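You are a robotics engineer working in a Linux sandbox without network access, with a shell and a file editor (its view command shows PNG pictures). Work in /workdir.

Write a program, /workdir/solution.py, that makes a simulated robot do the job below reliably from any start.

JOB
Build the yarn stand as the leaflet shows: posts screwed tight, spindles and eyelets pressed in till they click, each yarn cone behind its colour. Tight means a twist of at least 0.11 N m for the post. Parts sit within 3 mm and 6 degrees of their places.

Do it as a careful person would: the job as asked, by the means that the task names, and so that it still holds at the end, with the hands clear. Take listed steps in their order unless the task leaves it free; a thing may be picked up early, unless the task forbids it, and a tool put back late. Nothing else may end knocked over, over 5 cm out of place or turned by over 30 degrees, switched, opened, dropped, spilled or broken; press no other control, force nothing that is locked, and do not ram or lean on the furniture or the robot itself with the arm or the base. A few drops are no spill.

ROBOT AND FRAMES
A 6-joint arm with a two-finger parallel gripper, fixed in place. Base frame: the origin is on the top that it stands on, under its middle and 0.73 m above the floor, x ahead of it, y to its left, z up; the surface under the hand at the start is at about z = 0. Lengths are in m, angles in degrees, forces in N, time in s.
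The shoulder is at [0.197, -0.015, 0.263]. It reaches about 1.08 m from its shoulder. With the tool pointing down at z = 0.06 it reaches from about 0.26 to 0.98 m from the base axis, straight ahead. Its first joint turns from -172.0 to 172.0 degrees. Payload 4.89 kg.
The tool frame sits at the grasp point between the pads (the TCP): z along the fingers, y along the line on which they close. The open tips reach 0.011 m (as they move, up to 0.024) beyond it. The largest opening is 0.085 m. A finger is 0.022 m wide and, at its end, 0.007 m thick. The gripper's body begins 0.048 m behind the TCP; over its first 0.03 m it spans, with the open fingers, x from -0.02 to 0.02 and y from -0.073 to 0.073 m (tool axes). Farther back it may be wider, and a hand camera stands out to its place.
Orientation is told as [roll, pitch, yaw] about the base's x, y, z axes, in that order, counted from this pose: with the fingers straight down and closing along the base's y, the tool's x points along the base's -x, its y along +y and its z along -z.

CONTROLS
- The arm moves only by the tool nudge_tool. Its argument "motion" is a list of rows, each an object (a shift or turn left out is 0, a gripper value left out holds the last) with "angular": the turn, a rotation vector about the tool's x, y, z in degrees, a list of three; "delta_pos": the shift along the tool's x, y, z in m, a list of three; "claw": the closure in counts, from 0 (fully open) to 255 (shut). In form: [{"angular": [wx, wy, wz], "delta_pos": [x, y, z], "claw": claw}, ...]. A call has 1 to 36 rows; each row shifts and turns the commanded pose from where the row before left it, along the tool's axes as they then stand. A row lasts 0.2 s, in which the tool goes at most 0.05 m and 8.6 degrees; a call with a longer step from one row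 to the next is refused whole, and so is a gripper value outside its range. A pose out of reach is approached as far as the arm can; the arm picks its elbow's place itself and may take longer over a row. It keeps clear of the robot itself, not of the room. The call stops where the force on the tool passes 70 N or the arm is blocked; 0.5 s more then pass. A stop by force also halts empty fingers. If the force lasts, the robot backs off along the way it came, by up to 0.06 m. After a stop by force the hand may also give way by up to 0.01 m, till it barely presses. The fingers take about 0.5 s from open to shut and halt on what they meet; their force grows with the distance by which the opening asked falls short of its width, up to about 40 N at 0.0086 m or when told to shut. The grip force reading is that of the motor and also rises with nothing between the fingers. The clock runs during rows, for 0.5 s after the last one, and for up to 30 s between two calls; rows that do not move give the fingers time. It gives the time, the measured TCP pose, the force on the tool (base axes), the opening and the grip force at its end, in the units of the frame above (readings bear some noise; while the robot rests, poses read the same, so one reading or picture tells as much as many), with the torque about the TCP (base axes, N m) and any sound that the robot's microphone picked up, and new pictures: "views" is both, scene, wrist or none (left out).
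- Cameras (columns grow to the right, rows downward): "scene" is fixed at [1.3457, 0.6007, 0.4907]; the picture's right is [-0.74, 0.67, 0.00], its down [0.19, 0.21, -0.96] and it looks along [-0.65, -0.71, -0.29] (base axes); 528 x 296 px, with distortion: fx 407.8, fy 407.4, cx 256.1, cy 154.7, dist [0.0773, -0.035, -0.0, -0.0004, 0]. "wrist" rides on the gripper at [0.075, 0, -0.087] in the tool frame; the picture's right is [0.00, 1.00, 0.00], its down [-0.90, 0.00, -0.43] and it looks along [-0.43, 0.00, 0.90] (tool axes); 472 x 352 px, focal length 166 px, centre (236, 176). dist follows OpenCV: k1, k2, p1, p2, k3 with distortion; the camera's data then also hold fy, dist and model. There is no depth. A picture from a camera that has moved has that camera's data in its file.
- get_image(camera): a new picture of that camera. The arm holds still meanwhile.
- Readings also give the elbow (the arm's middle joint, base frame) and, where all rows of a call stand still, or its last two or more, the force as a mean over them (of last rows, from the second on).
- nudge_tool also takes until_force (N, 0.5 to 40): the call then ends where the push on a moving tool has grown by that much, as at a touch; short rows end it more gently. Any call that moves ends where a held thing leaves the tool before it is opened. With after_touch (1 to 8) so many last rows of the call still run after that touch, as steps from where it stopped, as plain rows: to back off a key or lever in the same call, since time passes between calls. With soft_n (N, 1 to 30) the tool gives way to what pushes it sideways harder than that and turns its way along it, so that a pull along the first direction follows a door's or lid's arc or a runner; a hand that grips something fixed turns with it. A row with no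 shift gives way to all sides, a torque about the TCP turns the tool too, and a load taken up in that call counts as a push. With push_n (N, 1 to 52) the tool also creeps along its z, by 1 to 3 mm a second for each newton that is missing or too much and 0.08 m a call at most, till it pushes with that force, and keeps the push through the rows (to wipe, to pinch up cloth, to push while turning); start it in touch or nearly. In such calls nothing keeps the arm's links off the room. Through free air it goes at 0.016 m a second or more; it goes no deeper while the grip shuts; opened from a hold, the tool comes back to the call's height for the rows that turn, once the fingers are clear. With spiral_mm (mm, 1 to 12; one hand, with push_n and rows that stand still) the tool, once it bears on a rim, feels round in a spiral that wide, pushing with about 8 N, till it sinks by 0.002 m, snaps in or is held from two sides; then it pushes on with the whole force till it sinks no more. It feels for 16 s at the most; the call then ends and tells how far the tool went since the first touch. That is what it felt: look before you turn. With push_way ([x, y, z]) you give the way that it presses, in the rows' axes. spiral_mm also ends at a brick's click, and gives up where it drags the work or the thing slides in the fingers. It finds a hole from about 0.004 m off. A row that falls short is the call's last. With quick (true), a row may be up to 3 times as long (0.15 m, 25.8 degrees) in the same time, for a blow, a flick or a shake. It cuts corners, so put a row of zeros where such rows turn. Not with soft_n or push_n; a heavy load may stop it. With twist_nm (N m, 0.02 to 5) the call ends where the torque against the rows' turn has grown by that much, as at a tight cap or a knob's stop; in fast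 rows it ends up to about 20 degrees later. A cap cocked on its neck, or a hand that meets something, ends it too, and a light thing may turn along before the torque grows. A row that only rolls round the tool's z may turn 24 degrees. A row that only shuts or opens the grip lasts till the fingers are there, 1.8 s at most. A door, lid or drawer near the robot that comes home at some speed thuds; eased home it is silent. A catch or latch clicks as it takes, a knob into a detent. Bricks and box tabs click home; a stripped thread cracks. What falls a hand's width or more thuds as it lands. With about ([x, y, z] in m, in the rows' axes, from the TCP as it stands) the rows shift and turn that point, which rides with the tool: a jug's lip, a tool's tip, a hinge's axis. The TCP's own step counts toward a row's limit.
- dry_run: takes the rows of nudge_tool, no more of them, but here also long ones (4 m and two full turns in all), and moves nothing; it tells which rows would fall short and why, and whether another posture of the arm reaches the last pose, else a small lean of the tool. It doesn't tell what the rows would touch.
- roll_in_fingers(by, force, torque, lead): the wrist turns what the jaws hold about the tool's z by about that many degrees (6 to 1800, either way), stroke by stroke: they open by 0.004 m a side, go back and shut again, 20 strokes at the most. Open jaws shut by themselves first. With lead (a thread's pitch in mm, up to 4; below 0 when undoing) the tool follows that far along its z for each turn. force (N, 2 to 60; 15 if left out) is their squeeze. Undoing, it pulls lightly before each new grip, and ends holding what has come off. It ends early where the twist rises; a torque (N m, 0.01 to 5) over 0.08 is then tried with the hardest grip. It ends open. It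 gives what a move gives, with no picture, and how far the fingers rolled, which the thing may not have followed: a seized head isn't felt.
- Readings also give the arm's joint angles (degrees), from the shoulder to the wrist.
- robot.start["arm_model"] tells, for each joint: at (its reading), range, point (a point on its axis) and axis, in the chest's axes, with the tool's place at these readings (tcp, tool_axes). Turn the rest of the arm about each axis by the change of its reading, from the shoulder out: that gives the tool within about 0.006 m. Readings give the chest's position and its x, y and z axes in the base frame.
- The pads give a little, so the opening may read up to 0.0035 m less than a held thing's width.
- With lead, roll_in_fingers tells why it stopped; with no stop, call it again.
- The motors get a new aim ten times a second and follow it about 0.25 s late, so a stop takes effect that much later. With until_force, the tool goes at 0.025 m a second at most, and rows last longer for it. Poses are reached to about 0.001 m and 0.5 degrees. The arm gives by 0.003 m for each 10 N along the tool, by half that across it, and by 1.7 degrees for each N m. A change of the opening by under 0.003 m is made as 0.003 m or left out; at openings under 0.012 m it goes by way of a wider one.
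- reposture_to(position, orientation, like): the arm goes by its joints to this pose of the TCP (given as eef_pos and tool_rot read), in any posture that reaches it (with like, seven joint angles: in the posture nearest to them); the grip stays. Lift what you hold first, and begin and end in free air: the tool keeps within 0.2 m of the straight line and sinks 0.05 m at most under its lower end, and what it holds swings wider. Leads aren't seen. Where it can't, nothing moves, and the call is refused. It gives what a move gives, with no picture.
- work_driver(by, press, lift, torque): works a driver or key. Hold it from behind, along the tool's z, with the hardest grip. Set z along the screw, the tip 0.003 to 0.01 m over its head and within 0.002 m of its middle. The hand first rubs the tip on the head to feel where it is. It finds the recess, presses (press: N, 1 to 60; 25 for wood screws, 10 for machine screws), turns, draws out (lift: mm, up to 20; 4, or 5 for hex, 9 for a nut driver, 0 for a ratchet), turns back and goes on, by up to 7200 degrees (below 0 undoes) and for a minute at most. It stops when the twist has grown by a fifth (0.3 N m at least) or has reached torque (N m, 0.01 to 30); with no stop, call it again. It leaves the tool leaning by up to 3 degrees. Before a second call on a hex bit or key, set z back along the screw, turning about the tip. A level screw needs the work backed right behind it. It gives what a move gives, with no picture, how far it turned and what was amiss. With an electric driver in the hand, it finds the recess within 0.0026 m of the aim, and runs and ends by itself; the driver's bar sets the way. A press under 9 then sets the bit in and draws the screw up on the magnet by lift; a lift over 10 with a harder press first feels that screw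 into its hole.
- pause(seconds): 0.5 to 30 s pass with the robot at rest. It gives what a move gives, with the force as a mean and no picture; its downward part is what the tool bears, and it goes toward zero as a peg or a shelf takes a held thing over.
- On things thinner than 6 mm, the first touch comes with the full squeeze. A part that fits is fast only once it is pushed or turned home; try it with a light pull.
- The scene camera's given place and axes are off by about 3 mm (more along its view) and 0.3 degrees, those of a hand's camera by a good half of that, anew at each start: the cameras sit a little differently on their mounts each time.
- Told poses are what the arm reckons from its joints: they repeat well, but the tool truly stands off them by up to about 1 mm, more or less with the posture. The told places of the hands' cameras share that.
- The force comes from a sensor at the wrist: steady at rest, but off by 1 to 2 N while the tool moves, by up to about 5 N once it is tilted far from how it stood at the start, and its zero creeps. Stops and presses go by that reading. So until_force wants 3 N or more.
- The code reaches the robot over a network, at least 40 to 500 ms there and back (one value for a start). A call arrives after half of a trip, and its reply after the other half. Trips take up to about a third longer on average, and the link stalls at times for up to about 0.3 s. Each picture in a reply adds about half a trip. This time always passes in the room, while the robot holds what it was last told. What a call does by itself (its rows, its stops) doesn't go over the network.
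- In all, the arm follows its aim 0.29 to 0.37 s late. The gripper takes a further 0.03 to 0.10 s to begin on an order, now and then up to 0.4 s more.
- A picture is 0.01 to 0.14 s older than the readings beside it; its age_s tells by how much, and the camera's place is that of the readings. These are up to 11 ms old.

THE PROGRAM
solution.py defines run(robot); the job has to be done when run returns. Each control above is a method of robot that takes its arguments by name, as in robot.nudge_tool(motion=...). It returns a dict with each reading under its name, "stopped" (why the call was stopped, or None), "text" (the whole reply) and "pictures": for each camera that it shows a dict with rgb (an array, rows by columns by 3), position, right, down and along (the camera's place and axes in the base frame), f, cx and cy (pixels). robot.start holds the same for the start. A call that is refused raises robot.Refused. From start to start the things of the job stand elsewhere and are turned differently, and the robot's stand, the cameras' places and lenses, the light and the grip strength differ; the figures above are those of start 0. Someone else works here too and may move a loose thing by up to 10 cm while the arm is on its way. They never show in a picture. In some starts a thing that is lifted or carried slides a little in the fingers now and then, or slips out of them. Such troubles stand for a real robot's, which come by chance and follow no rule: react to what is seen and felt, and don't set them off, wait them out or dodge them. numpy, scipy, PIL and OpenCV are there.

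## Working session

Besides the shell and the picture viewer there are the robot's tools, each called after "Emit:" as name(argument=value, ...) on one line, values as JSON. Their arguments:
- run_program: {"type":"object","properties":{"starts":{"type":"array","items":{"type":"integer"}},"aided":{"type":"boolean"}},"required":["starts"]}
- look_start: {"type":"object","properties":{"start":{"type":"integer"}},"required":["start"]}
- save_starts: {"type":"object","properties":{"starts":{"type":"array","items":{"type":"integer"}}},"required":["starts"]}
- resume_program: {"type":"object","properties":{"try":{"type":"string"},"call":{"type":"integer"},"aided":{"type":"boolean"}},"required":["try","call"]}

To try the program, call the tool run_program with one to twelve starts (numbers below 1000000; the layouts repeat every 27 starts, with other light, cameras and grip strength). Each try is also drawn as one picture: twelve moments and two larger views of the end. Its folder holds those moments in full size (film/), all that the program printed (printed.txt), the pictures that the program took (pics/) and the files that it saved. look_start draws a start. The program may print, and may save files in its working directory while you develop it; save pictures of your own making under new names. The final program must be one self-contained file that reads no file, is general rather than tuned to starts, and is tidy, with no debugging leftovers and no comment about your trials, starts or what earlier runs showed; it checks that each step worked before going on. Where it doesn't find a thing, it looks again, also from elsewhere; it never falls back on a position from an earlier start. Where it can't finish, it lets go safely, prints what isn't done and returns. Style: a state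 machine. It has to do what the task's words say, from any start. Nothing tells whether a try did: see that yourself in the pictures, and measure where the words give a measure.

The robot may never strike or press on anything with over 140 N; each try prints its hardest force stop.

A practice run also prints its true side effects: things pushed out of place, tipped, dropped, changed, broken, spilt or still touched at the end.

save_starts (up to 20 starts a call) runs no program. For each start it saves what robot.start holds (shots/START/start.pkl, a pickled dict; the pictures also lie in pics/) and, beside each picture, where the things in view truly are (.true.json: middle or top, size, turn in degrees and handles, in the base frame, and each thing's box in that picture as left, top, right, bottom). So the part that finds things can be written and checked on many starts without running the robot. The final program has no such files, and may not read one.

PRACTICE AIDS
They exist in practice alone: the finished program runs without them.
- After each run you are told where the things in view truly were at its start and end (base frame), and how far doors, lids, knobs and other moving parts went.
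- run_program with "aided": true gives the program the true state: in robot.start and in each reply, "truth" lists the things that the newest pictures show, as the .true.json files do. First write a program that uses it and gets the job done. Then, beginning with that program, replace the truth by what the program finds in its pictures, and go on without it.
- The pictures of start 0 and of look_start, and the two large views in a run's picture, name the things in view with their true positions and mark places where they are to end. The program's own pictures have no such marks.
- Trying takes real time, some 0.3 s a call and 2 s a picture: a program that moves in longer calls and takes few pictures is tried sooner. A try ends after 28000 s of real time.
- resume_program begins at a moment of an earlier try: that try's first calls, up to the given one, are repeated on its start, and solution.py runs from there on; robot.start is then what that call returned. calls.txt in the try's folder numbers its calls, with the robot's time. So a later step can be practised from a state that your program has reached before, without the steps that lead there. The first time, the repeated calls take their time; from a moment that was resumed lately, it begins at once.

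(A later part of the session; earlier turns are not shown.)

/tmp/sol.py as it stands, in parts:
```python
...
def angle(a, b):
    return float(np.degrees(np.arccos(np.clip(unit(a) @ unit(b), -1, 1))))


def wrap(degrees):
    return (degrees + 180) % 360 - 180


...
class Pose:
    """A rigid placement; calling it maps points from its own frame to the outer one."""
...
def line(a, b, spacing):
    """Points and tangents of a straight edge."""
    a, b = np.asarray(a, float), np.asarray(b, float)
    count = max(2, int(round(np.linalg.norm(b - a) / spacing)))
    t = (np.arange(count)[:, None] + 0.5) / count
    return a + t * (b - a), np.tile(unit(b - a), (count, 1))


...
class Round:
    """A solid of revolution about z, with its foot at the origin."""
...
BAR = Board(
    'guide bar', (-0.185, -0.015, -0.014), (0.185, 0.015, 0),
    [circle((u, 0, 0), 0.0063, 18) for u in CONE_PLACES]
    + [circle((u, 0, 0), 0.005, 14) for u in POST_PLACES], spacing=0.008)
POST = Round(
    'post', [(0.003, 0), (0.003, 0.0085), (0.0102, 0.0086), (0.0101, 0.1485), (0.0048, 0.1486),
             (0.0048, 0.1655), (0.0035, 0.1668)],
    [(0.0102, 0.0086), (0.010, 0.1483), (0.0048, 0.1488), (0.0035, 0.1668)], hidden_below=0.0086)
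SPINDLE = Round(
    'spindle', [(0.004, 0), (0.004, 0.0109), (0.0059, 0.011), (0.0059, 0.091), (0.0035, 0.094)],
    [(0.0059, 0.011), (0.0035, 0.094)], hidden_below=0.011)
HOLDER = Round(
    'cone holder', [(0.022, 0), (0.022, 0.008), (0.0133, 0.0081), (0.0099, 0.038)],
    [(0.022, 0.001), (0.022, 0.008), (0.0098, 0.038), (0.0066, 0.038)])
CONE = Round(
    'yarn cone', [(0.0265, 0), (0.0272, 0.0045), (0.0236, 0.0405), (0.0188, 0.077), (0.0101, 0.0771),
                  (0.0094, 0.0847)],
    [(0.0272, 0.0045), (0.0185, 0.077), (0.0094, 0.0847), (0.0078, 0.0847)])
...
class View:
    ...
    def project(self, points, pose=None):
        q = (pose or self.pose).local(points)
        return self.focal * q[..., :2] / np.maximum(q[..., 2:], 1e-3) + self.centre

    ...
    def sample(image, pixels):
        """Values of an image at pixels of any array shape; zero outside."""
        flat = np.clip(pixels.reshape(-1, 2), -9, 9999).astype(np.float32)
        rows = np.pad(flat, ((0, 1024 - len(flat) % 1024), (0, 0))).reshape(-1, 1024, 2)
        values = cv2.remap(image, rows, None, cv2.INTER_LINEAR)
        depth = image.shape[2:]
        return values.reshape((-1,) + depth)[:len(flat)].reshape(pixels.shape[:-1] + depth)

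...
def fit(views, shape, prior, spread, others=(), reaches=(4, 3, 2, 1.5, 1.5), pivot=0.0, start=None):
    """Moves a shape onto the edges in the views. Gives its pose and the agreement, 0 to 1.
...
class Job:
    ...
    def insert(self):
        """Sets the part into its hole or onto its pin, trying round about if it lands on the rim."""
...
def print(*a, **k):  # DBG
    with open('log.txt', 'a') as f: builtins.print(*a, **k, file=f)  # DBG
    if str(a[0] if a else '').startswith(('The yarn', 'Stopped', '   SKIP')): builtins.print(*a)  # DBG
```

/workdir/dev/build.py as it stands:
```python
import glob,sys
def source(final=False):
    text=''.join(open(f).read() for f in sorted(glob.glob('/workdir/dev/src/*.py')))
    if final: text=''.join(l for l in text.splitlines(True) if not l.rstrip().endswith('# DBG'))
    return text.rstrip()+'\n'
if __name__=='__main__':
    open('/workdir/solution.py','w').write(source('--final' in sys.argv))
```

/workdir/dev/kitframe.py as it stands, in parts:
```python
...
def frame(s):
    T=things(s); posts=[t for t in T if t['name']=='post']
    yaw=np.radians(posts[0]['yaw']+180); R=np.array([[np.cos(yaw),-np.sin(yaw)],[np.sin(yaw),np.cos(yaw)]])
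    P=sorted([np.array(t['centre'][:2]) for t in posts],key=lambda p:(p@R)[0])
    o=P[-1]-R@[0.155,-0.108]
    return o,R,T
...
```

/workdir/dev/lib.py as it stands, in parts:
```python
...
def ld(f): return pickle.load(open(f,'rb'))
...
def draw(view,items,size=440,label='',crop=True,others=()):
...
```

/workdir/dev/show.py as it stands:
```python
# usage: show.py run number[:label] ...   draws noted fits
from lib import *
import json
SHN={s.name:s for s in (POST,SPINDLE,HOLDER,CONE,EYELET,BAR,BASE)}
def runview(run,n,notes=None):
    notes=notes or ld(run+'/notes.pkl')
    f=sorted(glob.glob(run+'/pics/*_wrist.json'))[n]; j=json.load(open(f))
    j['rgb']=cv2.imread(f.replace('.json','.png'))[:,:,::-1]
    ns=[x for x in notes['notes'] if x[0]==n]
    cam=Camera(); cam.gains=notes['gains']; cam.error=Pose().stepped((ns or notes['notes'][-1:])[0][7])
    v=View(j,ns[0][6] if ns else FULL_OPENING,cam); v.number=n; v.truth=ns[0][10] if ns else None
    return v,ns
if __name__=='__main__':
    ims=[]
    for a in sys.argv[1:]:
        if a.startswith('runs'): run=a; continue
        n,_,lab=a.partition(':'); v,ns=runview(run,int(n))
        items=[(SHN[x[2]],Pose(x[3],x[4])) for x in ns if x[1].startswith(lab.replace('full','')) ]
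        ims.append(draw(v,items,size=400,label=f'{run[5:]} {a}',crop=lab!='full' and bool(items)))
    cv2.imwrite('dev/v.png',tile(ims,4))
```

View /workdir/dev/v.png

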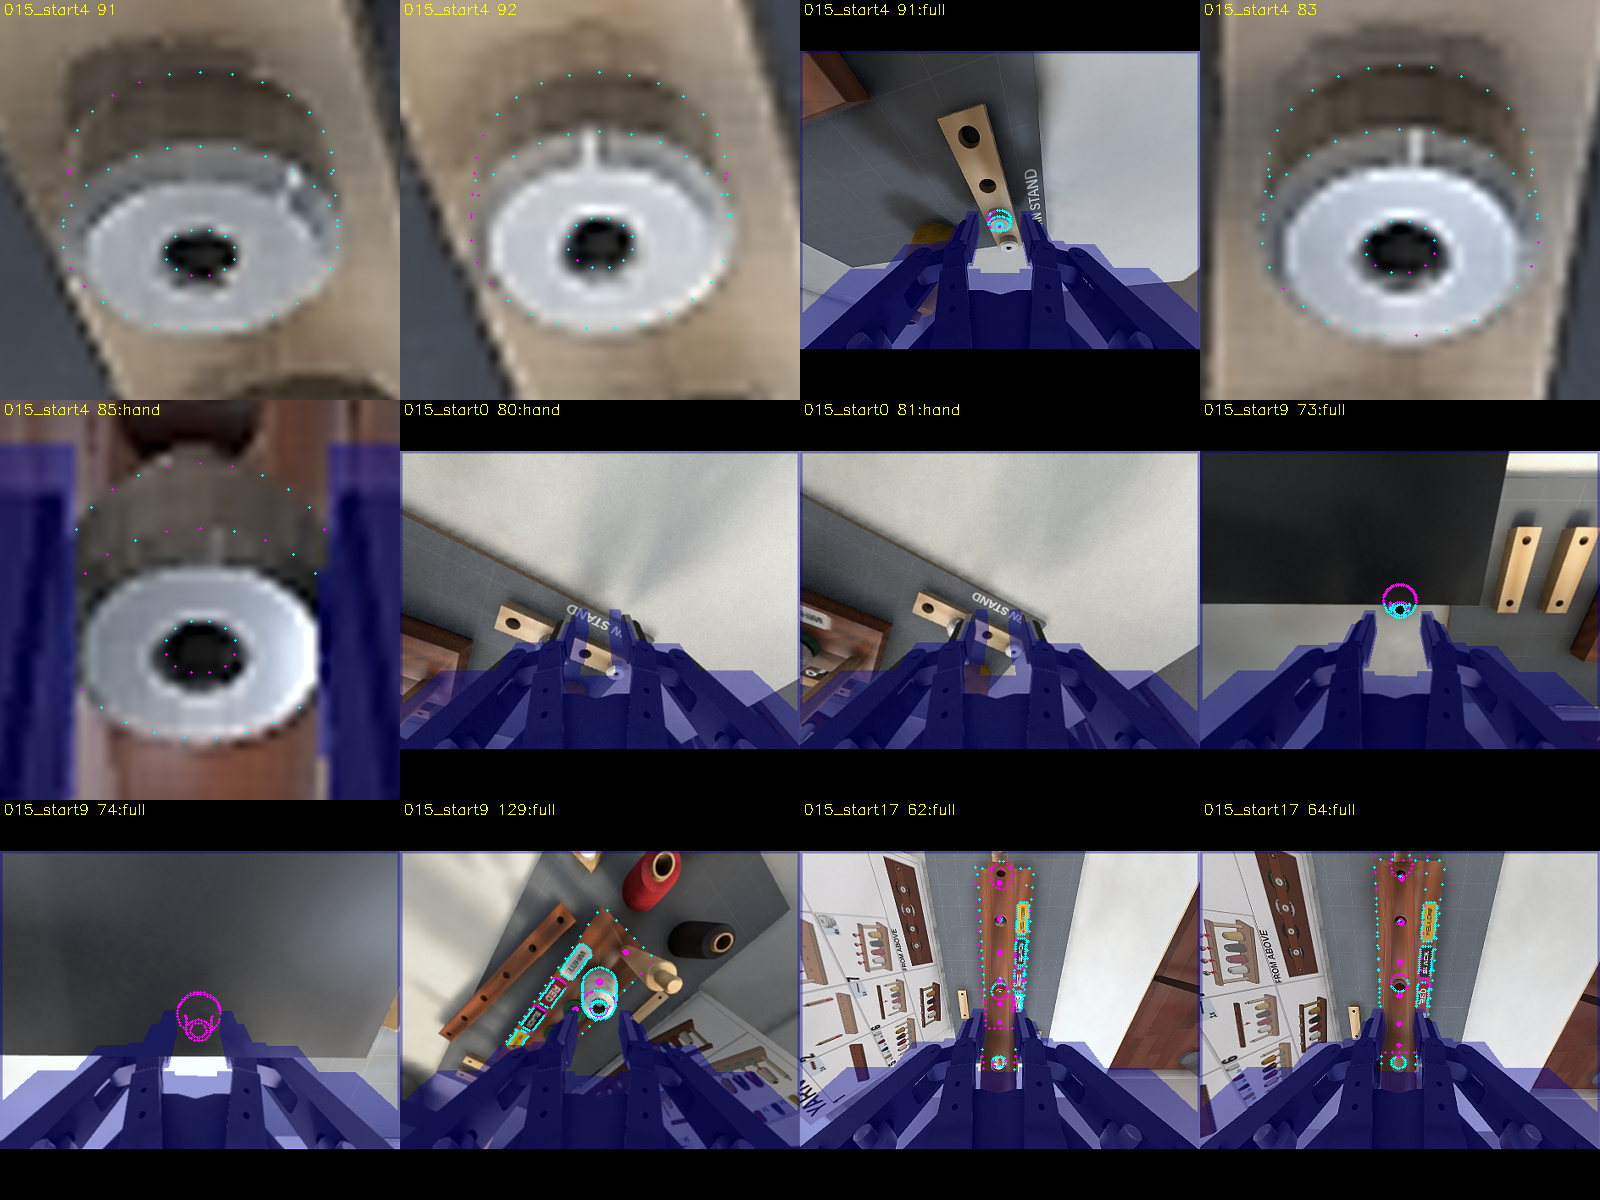

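```bash
cd /workdir && cat > /tmp/a.py <<'E'
import sys; sys.path.insert(0,'/workdir/dev')
from lib import *
n=ld('runs/015_start17/notes.pkl')['notes']
for x in n:
    if x[2]=='guide bar' and 59<=x[0]<=72:
        t=[t for t in x[10] or [] if t['name']=='guide bar']
        print(x[0],x[1],round(x[5],2),x[3],round(angle(x[4][:,2],Z),1),[(k['centre'],k['yaw'],k['tilt'],k['foot_top_z']) for k in t])
print()
for r in sorted(glob.glob('runs/015*')):
    n=ld(r+'/notes.pkl')['notes']; out=[]
    for x in n:
        if x[1]=='hand' and x[2]!='eyelet':
            sh={s.name:s for s in (POST,SPINDLE,HOLDER,CONE,BAR)}[x[2]]
            mid=Pose(x[8],x[9])(Z*sh.height/2*(-1 if sh is BAR else 1))
            t=[t for t in x[10] or [] if t['name'].endswith(x[2])]
            if not t: continue
            t=min(t,key=lambda t:np.linalg.norm(mid-t['centre'])); e=(mid-t['centre'])*1000
            if 2.2<np.linalg.norm(e)<50 or (t['tilt']>1 and np.linalg.norm(e)<50): out.append(f"#{x[0]} {x[2]} q{x[5]:.2f} {e.round(1)} t{t['tilt']}")
    print(r,'; '.join(out[:7]))
E
python /tmp/a.py; ls runs/015_start0/pics | wc -l;  ls runs/015_start0/pics | tail -3; sed -n 351,360p runs/015_start17/log.txt | cut -c1-140
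```

```text
59 refit 0.9 [0.2888 0.1709 0.0135] 0.0 [([0.289, 0.171, 0.007], -153.0, 0, [0.0, 0.014])]
60 refit 0.89 [0.2884 0.1707 0.014 ] 0.0 [([0.289, 0.171, 0.007], -153.0, 0, [0.0, 0.014])]
61 refit 0.83 [0.2885 0.1706 0.014 ] 0.0 [([0.289, 0.171, 0.007], -153.0, 0, [0.0, 0.014])]
62 hand 0.34 [0.5794 0.1109 0.2888] 3.7 [([0.581, 0.111, 0.276], -136.0, 38, [0.158, 0.395])]
63 hand 0.39 [0.5804 0.1123 0.2836] 0.1 [([0.581, 0.112, 0.271], -135.0, 34, [0.162, 0.38])]
64 hand 0.53 [0.576  0.1068 0.2186] 5.0 [([0.581, 0.112, 0.2], -135.0, 34, [0.091, 0.31])]
65 hand 0.53 [0.5809 0.1126 0.2134] 0.6 [([0.585, 0.117, 0.195], -134.0, 30, [0.097, 0.292])]
66 hand 0.49 [0.5813 0.1121 0.2127] 0.3 [([0.585, 0.116, 0.194], -135.0, 30, [0.097, 0.292])]
67 hand 0.48 [0.5809 0.1124 0.2127] 0.5 [([0.585, 0.116, 0.195], -135.0, 30, [0.097, 0.292])]
68 hand 0.5 [0.5807 0.1126 0.2137] 0.5 [([0.585, 0.116, 0.196], -135.0, 30, [0.098, 0.293])]
69 hand 0.49 [0.5805 0.1119 0.213 ] 0.2 [([0.584, 0.116, 0.195], -135.0, 31, [0.094, 0.297])]
70 hand 0.51 [0.5806 0.1117 0.2134] 0.6 [([0.584, 0.115, 0.196], -135.0, 30, [0.097, 0.295])]
71 hand 0.52 [0.5831 0.1135 0.2134] 0.4 [([0.587, 0.117, 0.196], -135.0, 29, [0.099, 0.293])]
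72 hand 0.53 [0.5828 0.1141 0.2133] 0.4 [([0.587, 0.117, 0.196], -135.0, 28, [0.102, 0.289])]

runs/015_start0 
runs/015_start11 
runs/015_start12 #71 yarn cone q0.74 [ 2.2 -0.2 -0.7] t0; #72 yarn cone q0.66 [ 2.2 -0.9 -0.3] t0; #77 yarn cone q0.73 [ 2.3 -0.6 -0.3] t1
runs/015_start13 #27 spindle q0.70 [ 2.2  0.3 -0.6] t0; #70 yarn cone q0.79 [2.2 0.1 0.4] t0
runs/015_start17 #62 guide bar q0.34 [-0.9  0.3  0.1] t38; #63 guide bar q0.39 [-0.5  0.3  5.5] t34; #64 guide bar q0.53 [-0.2  0.1  6.4] t34; #65 guide bar q0.53 [-4.1 -4.3 11.4] t30; #66 guide bar q0.49 [-3.7 -3.9 11.7] t30; #67 guide bar q0.48 [-4.3 -3.7 11.1] t30; #68 guide bar q0.50 [-4.3 -3.4 10.8] t30
runs/015_start20 #46 cone holder q0.71 [-0.3 -1.   3.1] t0; #79 guide bar q0.78 [-0.7 -1.   3.1] t0
runs/015_start25 #28 spindle q0.74 [-3.1 -0.9  2.7] t0
runs/015_start3 
runs/015_start4 
runs/015_start5 #28 spindle q0.72 [-3.4 -0.4  4.1] t2; #29 spindle q0.67 [-3.4  0.2  4.5] t2; #48 cone holder q0.60 [-0.6  1.   2.6] t0; #83 yarn cone q0.68 [ 0.7  0.1 -0. ] t2
runs/015_start7 #28 spindle q0.65 [-1.3 -0.7  3.7] t2
runs/015_start9 #29 spindle q0.68 [-1.6 -1.2  3.9] t2
444
983_wrist.png
991_wrist.json
991_wrist.png
   grasp value 0.0237 tilt 0 op 0.050 roll -18 span 0.152
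   #59 refit guide bar q 0.90 [ 0.38 -0.62  0.33 -0.    0.   -0.04] err [-0.24 -0.06 -0.53]
   grasp value 0.0240 tilt 0 op 0.050 roll -18 span 0.152
   #60 refit guide bar q 0.89 [-0.4  -0.03  0.55  0.    0.   -0.  ] err [-0.58 -0.27  0.02]
 625.6 TAKE 
   #61 refit guide bar q 0.83 [ 0.   -0.13 -0.   -0.   -0.   -0.05] err [-0.52 -0.38  0.02]
   grasp miss [-0.17 -0.16  0.07]
   gripped 0.0301 41.7 [ 0.11  0.72 -0.19] [-0.13  0.19 -0.01]
 633.9 CARRY 
   placing value 0.0236
```

```bash
cd /workdir && cat dev/t_shape.py | head -50; cat > dev/t_eye.py <<'E'
from show import *
from scipy.optimize import least_squares
obs=[]
for s in (3,4,11,12,13,20):
    run=f'/workdir/runs/015_start{s}'; N=ld(run+'/notes.pkl')
    ns=[x for x in N['notes'] if x[2]=='eyelet' and x[1]=='refit']
    groups={}
    for x in ns: groups.setdefault(tuple((x[3][:2]/0.02).round()),[]).append(x)
    for g in groups.values():
        if len(g)>=2: obs.append(([runview(run,x[0],N)[0] for x in g[:2]],Pose(g[1][3][:2].tolist()+[.0102])))
print(len(obs))
def shape(p):
    rh,hb,hs,rt,ri=p
    return Round('eyelet',[(.006,0),(.006,hb-.0001),(rh,hb),(rh,hs),(rt,.019)],[(rh,hb),(rh,hs),(rt,.019),(ri,.019)],hidden_below=hb)
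def score(p):
    sh=shape(p); return np.mean([fit(v,sh,P,(.002,.002,.0003,0,0,0),(),(2,1.5,1.2))[1] for v,P in obs])
p=np.array([.0108,.009,.0162,.0094,.0028]); best=score(p); print(best)
for st in (.0008,.0004,.0002):
  for it in range(2):
    for i in range(5):
        for d in (st,-st):
            q=p.copy(); q[i]+=d*(1 if i in(1,2) else .5); s=score(q)
            if s>best: best,p=s,q; break
  print(p*1000,best)
ims=[draw(v[k],[(shape(p),fit(v,shape(p),P,(.002,.002,.0003,0,0,0),(),(2,1.5,1.2))[0])],size=300) for v,P in obs[::4] for k in (0,1)]
cv2.imwrite('/workdir/dev/v.png',tile(ims,6))
E
cd dev && time python t_eye.py
```

```text
from show import *
def samples(sh,runs):
    out=[]
    for run in runs:
        N=ld(run+'/notes.pkl'); ns=[x for x in N['notes'] if x[2]==sh.name and x[5]>0.4 and x[1] in ('refit','hand','check','built in')]
        for x in ns[:: max(1,len(ns)//10)]: out.append((runview(run,x[0],N)[0],Pose(x[3],x[4])))
    if sh in (CONE,EYELET,SPINDLE):
        for s in (1,4,5,6,9,17,18,20):
            cam,b=calcam(s)
            for n in {CONE:('cone1','eye'),EYELET:('eye','cone1'),SPINDLE:('sp0','sp1')}[sh]:
                v=mkview(f'runs/013_start{s}/{n}.pkl',cam)
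                for x in truths(s)[sh]:
                    p,q=fit([v],sh,Pose([*x[:2],FOOT_HEIGHT[sh]]),(0.002,0.002,0,0,0,0))
                    if q>0.45: out.append((v,p))
    return out
def refine(sh,S):
    # groups: each rim (dr,dh), outline knots (dr)
    rims=sorted({(round(np.hypot(*p[:2]),5),round(p[2],5)) for p in sh.rims[0]})
    segs=[(h0,h1) for h0,h1 in zip(sh.heights,sh.heights[1:]) if h1-h0>=0.005 and h0>=sh.hidden_below]
    n=2*len(rims)+3*len(segs); A=np.eye(n)/0.001**2*0.3; b=np.zeros(n); cnt=np.zeros(n); hit=np.zeros(n)
    for v,pose in S:
        m=EdgeMatch(v,sh,pose,(),2.5); P=m.points
        if len(P)<10: continue
        e=m.misses(pose); rad=unit(P*[1,1,0]); base=v.project(pose(P))
        d=lambda D: np.sum((v.project(pose(P+1e-4*D))-base)*m.normals,1)/1e-4
        dr,dh=d(rad),d(Z); J=np.zeros((len(P),n)); r=np.hypot(P[:,0],P[:,1]); used=np.zeros(len(P),bool)
        for i,(rr,hh) in enumerate(rims):
            k=(abs(r-rr)<2e-5)&(abs(P[:,2]-hh)<2e-5); J[k,2*i]=dr[k]; J[k,2*i+1]=dh[k]; used|=k; cnt[2*i]+=k.sum(); hit[2*i]+=m.weights[k].sum()
        for i,(h0,h1) in enumerate(segs):
            k=~used&(P[:,2]>=h0)&(P[:,2]<=h1); t=(P[k,2]-h0)/(h1-h0); o=2*len(rims)+3*i
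            J[k,o]=dr[k]*np.maximum(1-2*t,0); J[k,o+1]=dr[k]*(1-abs(2*t-1)); J[k,o+2]=dr[k]*np.maximum(2*t-1,0)
        Jp=np.stack([d(X),d(Y),d(Z)],1); w=m.weights/(1+(e/1.2)**2)
        H=np.linalg.inv(Jp.T@(w[:,None]*Jp)+np.diag(1/np.array([.003,.003,.0003])**2)); C=J.T@(w[:,None]*Jp)
        A+=J.T@(w[:,None]*J)-C@H@C.T; b+=-J.T@(w*e)+C@H@(Jp.T@(w*e))
    x=np.linalg.solve(A,b)*1000
    print(sh.name,len(S),'mean q %.3f'%np.mean([fit([v],sh,p,(.002,.002,.0003,0,0,0),reaches=(2,1.5))[1] for v,p in S]))
    for i,(rr,hh) in enumerate(rims): print('   rim',rr,hh,'dr %.2f dh %.2f  w %.2f'%(x[2*i],x[2*i+1],hit[2*i]/max(cnt[2*i],1)))
    for i,s in enumerate(segs): print('   seg',s,x[2*len(rims)+3*i:][:3])
if __name__=='__main__':
    runs=sorted(glob.glob(sys.argv[1]))
    for sh in (POST,SPINDLE,HOLDER,CONE,EYELET):
        if len(sys.argv)<3 or sh.name in sys.argv[2:]: refine(sh,samples(sh,runs))
19
0.734020330505973
[10.8  8.2 17.   9.4  2.8] 0.7430981576172196
[10.8  8.6 17.   9.2  2.8] 0.7502979538865595
[10.9  8.8 16.8  9.2  2.8] 0.752453562307889
real	0m7.638s
user	0m7.559s
sys	0m0.192s
```

View /workdir/dev/v.png

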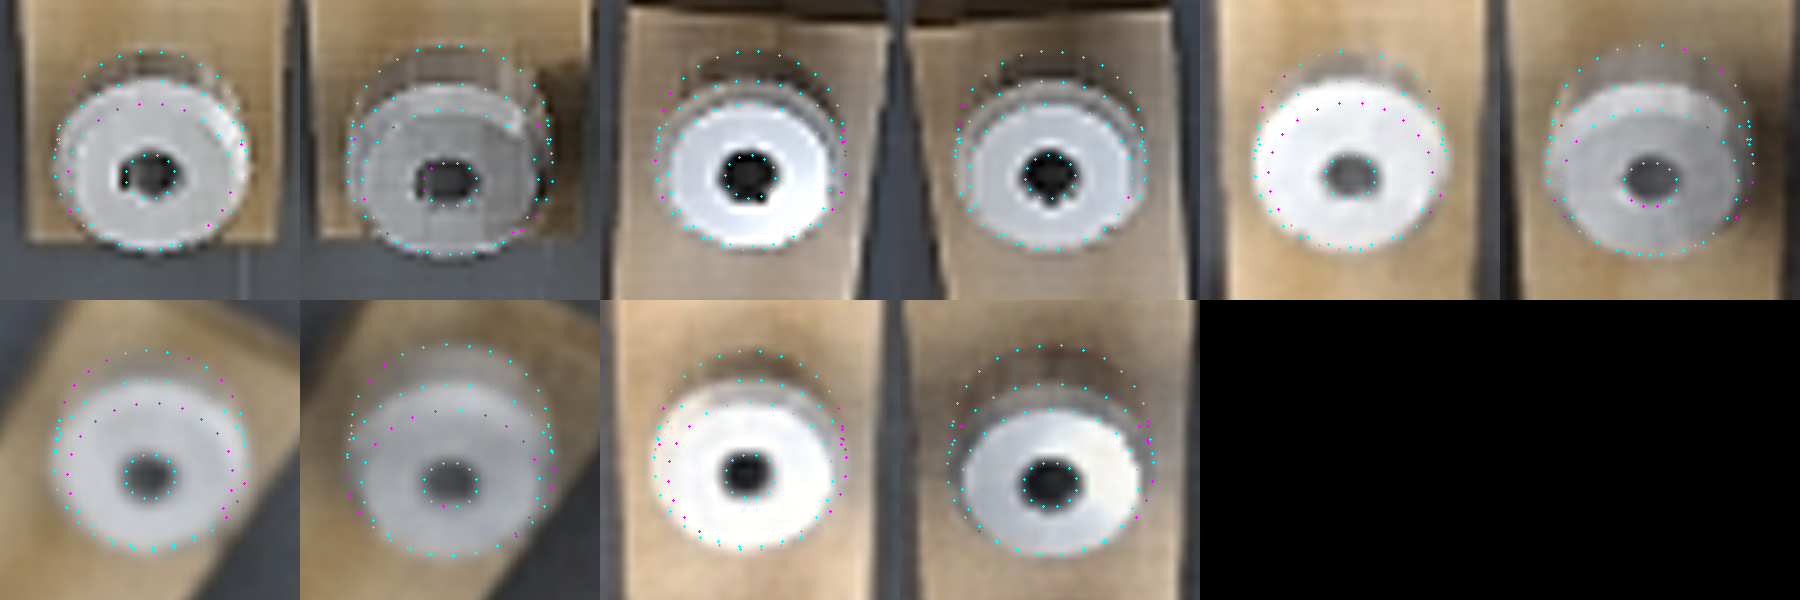

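```bash
cd /workdir && cat > /tmp/a.py <<'E'
import sys; sys.path.insert(0,'/workdir/dev')
from show import *
from kitframe import frame
for s in (0,3,4,5,7,9,11,12,13,17,20,25):
    N=ld(f'runs/015_start{s}/notes.pkl'); x=[x for x in N['notes'] if x[1]=='base'][0]; o,R,T=frame(s)
    print(s,((x[3][:2]-o)@R*1000).round(1),round(wrap(np.degrees(np.arctan2(x[4][1,0],x[4][0,0])-np.arctan2(R[1,0],R[0,0]))),2),end=' | ')
s=3; run=f'runs/015_start{s}'; N=ld(run+'/notes.pkl'); o,R,T=frame(s)
rows=[]
for n,z in ((1,.008),(2,.008),(3,.008),(4,.008)):
    v=runview(run,n,N)[0]
    u,w=np.meshgrid(np.arange(-.45,.45,.001),np.arange(.25,-.25,-.001)); P=np.stack([u+o[0],w+o[1],0*u+z],-1)
    im=np.clip(v.sample(v.rgb,v.project(P))[:,:,::-1],0,255).astype(np.uint8).copy()
    for a in np.arange(-.4,.45,.1): cv2.line(im,(int((a+.45)*1000),0),(int((a+.45)*1000),500),(0,255,255),1); cv2.putText(im,'%.1f'%a,(int((a+.45)*1000),12),0,.4,(0,0,255))
    for a in (-.2,-.1,0,.1,.2): cv2.line(im,(0,int((.25-a)*1000)),(900,int((.25-a)*1000)),(0,255,255),1); cv2.putText(im,'%.1f'%a,(0,int((.25-a)*1000)),0,.4,(0,0,255))
    rows.append(im)
cv2.imwrite('dev/v.png',tile(rows,2))
E
python /tmp/a.py
```

```text
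0 [ 6.  -0.3] -0.09 | 3 [ 4.8 -0.5] -0.09 | 4 [5.  0.1] -0.04 | 5 [5.1 1. ] -0.14 | 7 [5.5 0.1] -0.03 | 9 [ 4.7 -0.5] -0.01 | 11 [5.  0.6] -0.04 | 12 [ 6.3 -0.6] 0.04 | 13 [ 6.8 -0.7] 0.17 | 17 [4.5 0.5] 0.08 | 20 [ 4.2 -1. ] -0.1 | 25 [ 5.2 -0.4] -0.06 | 
```

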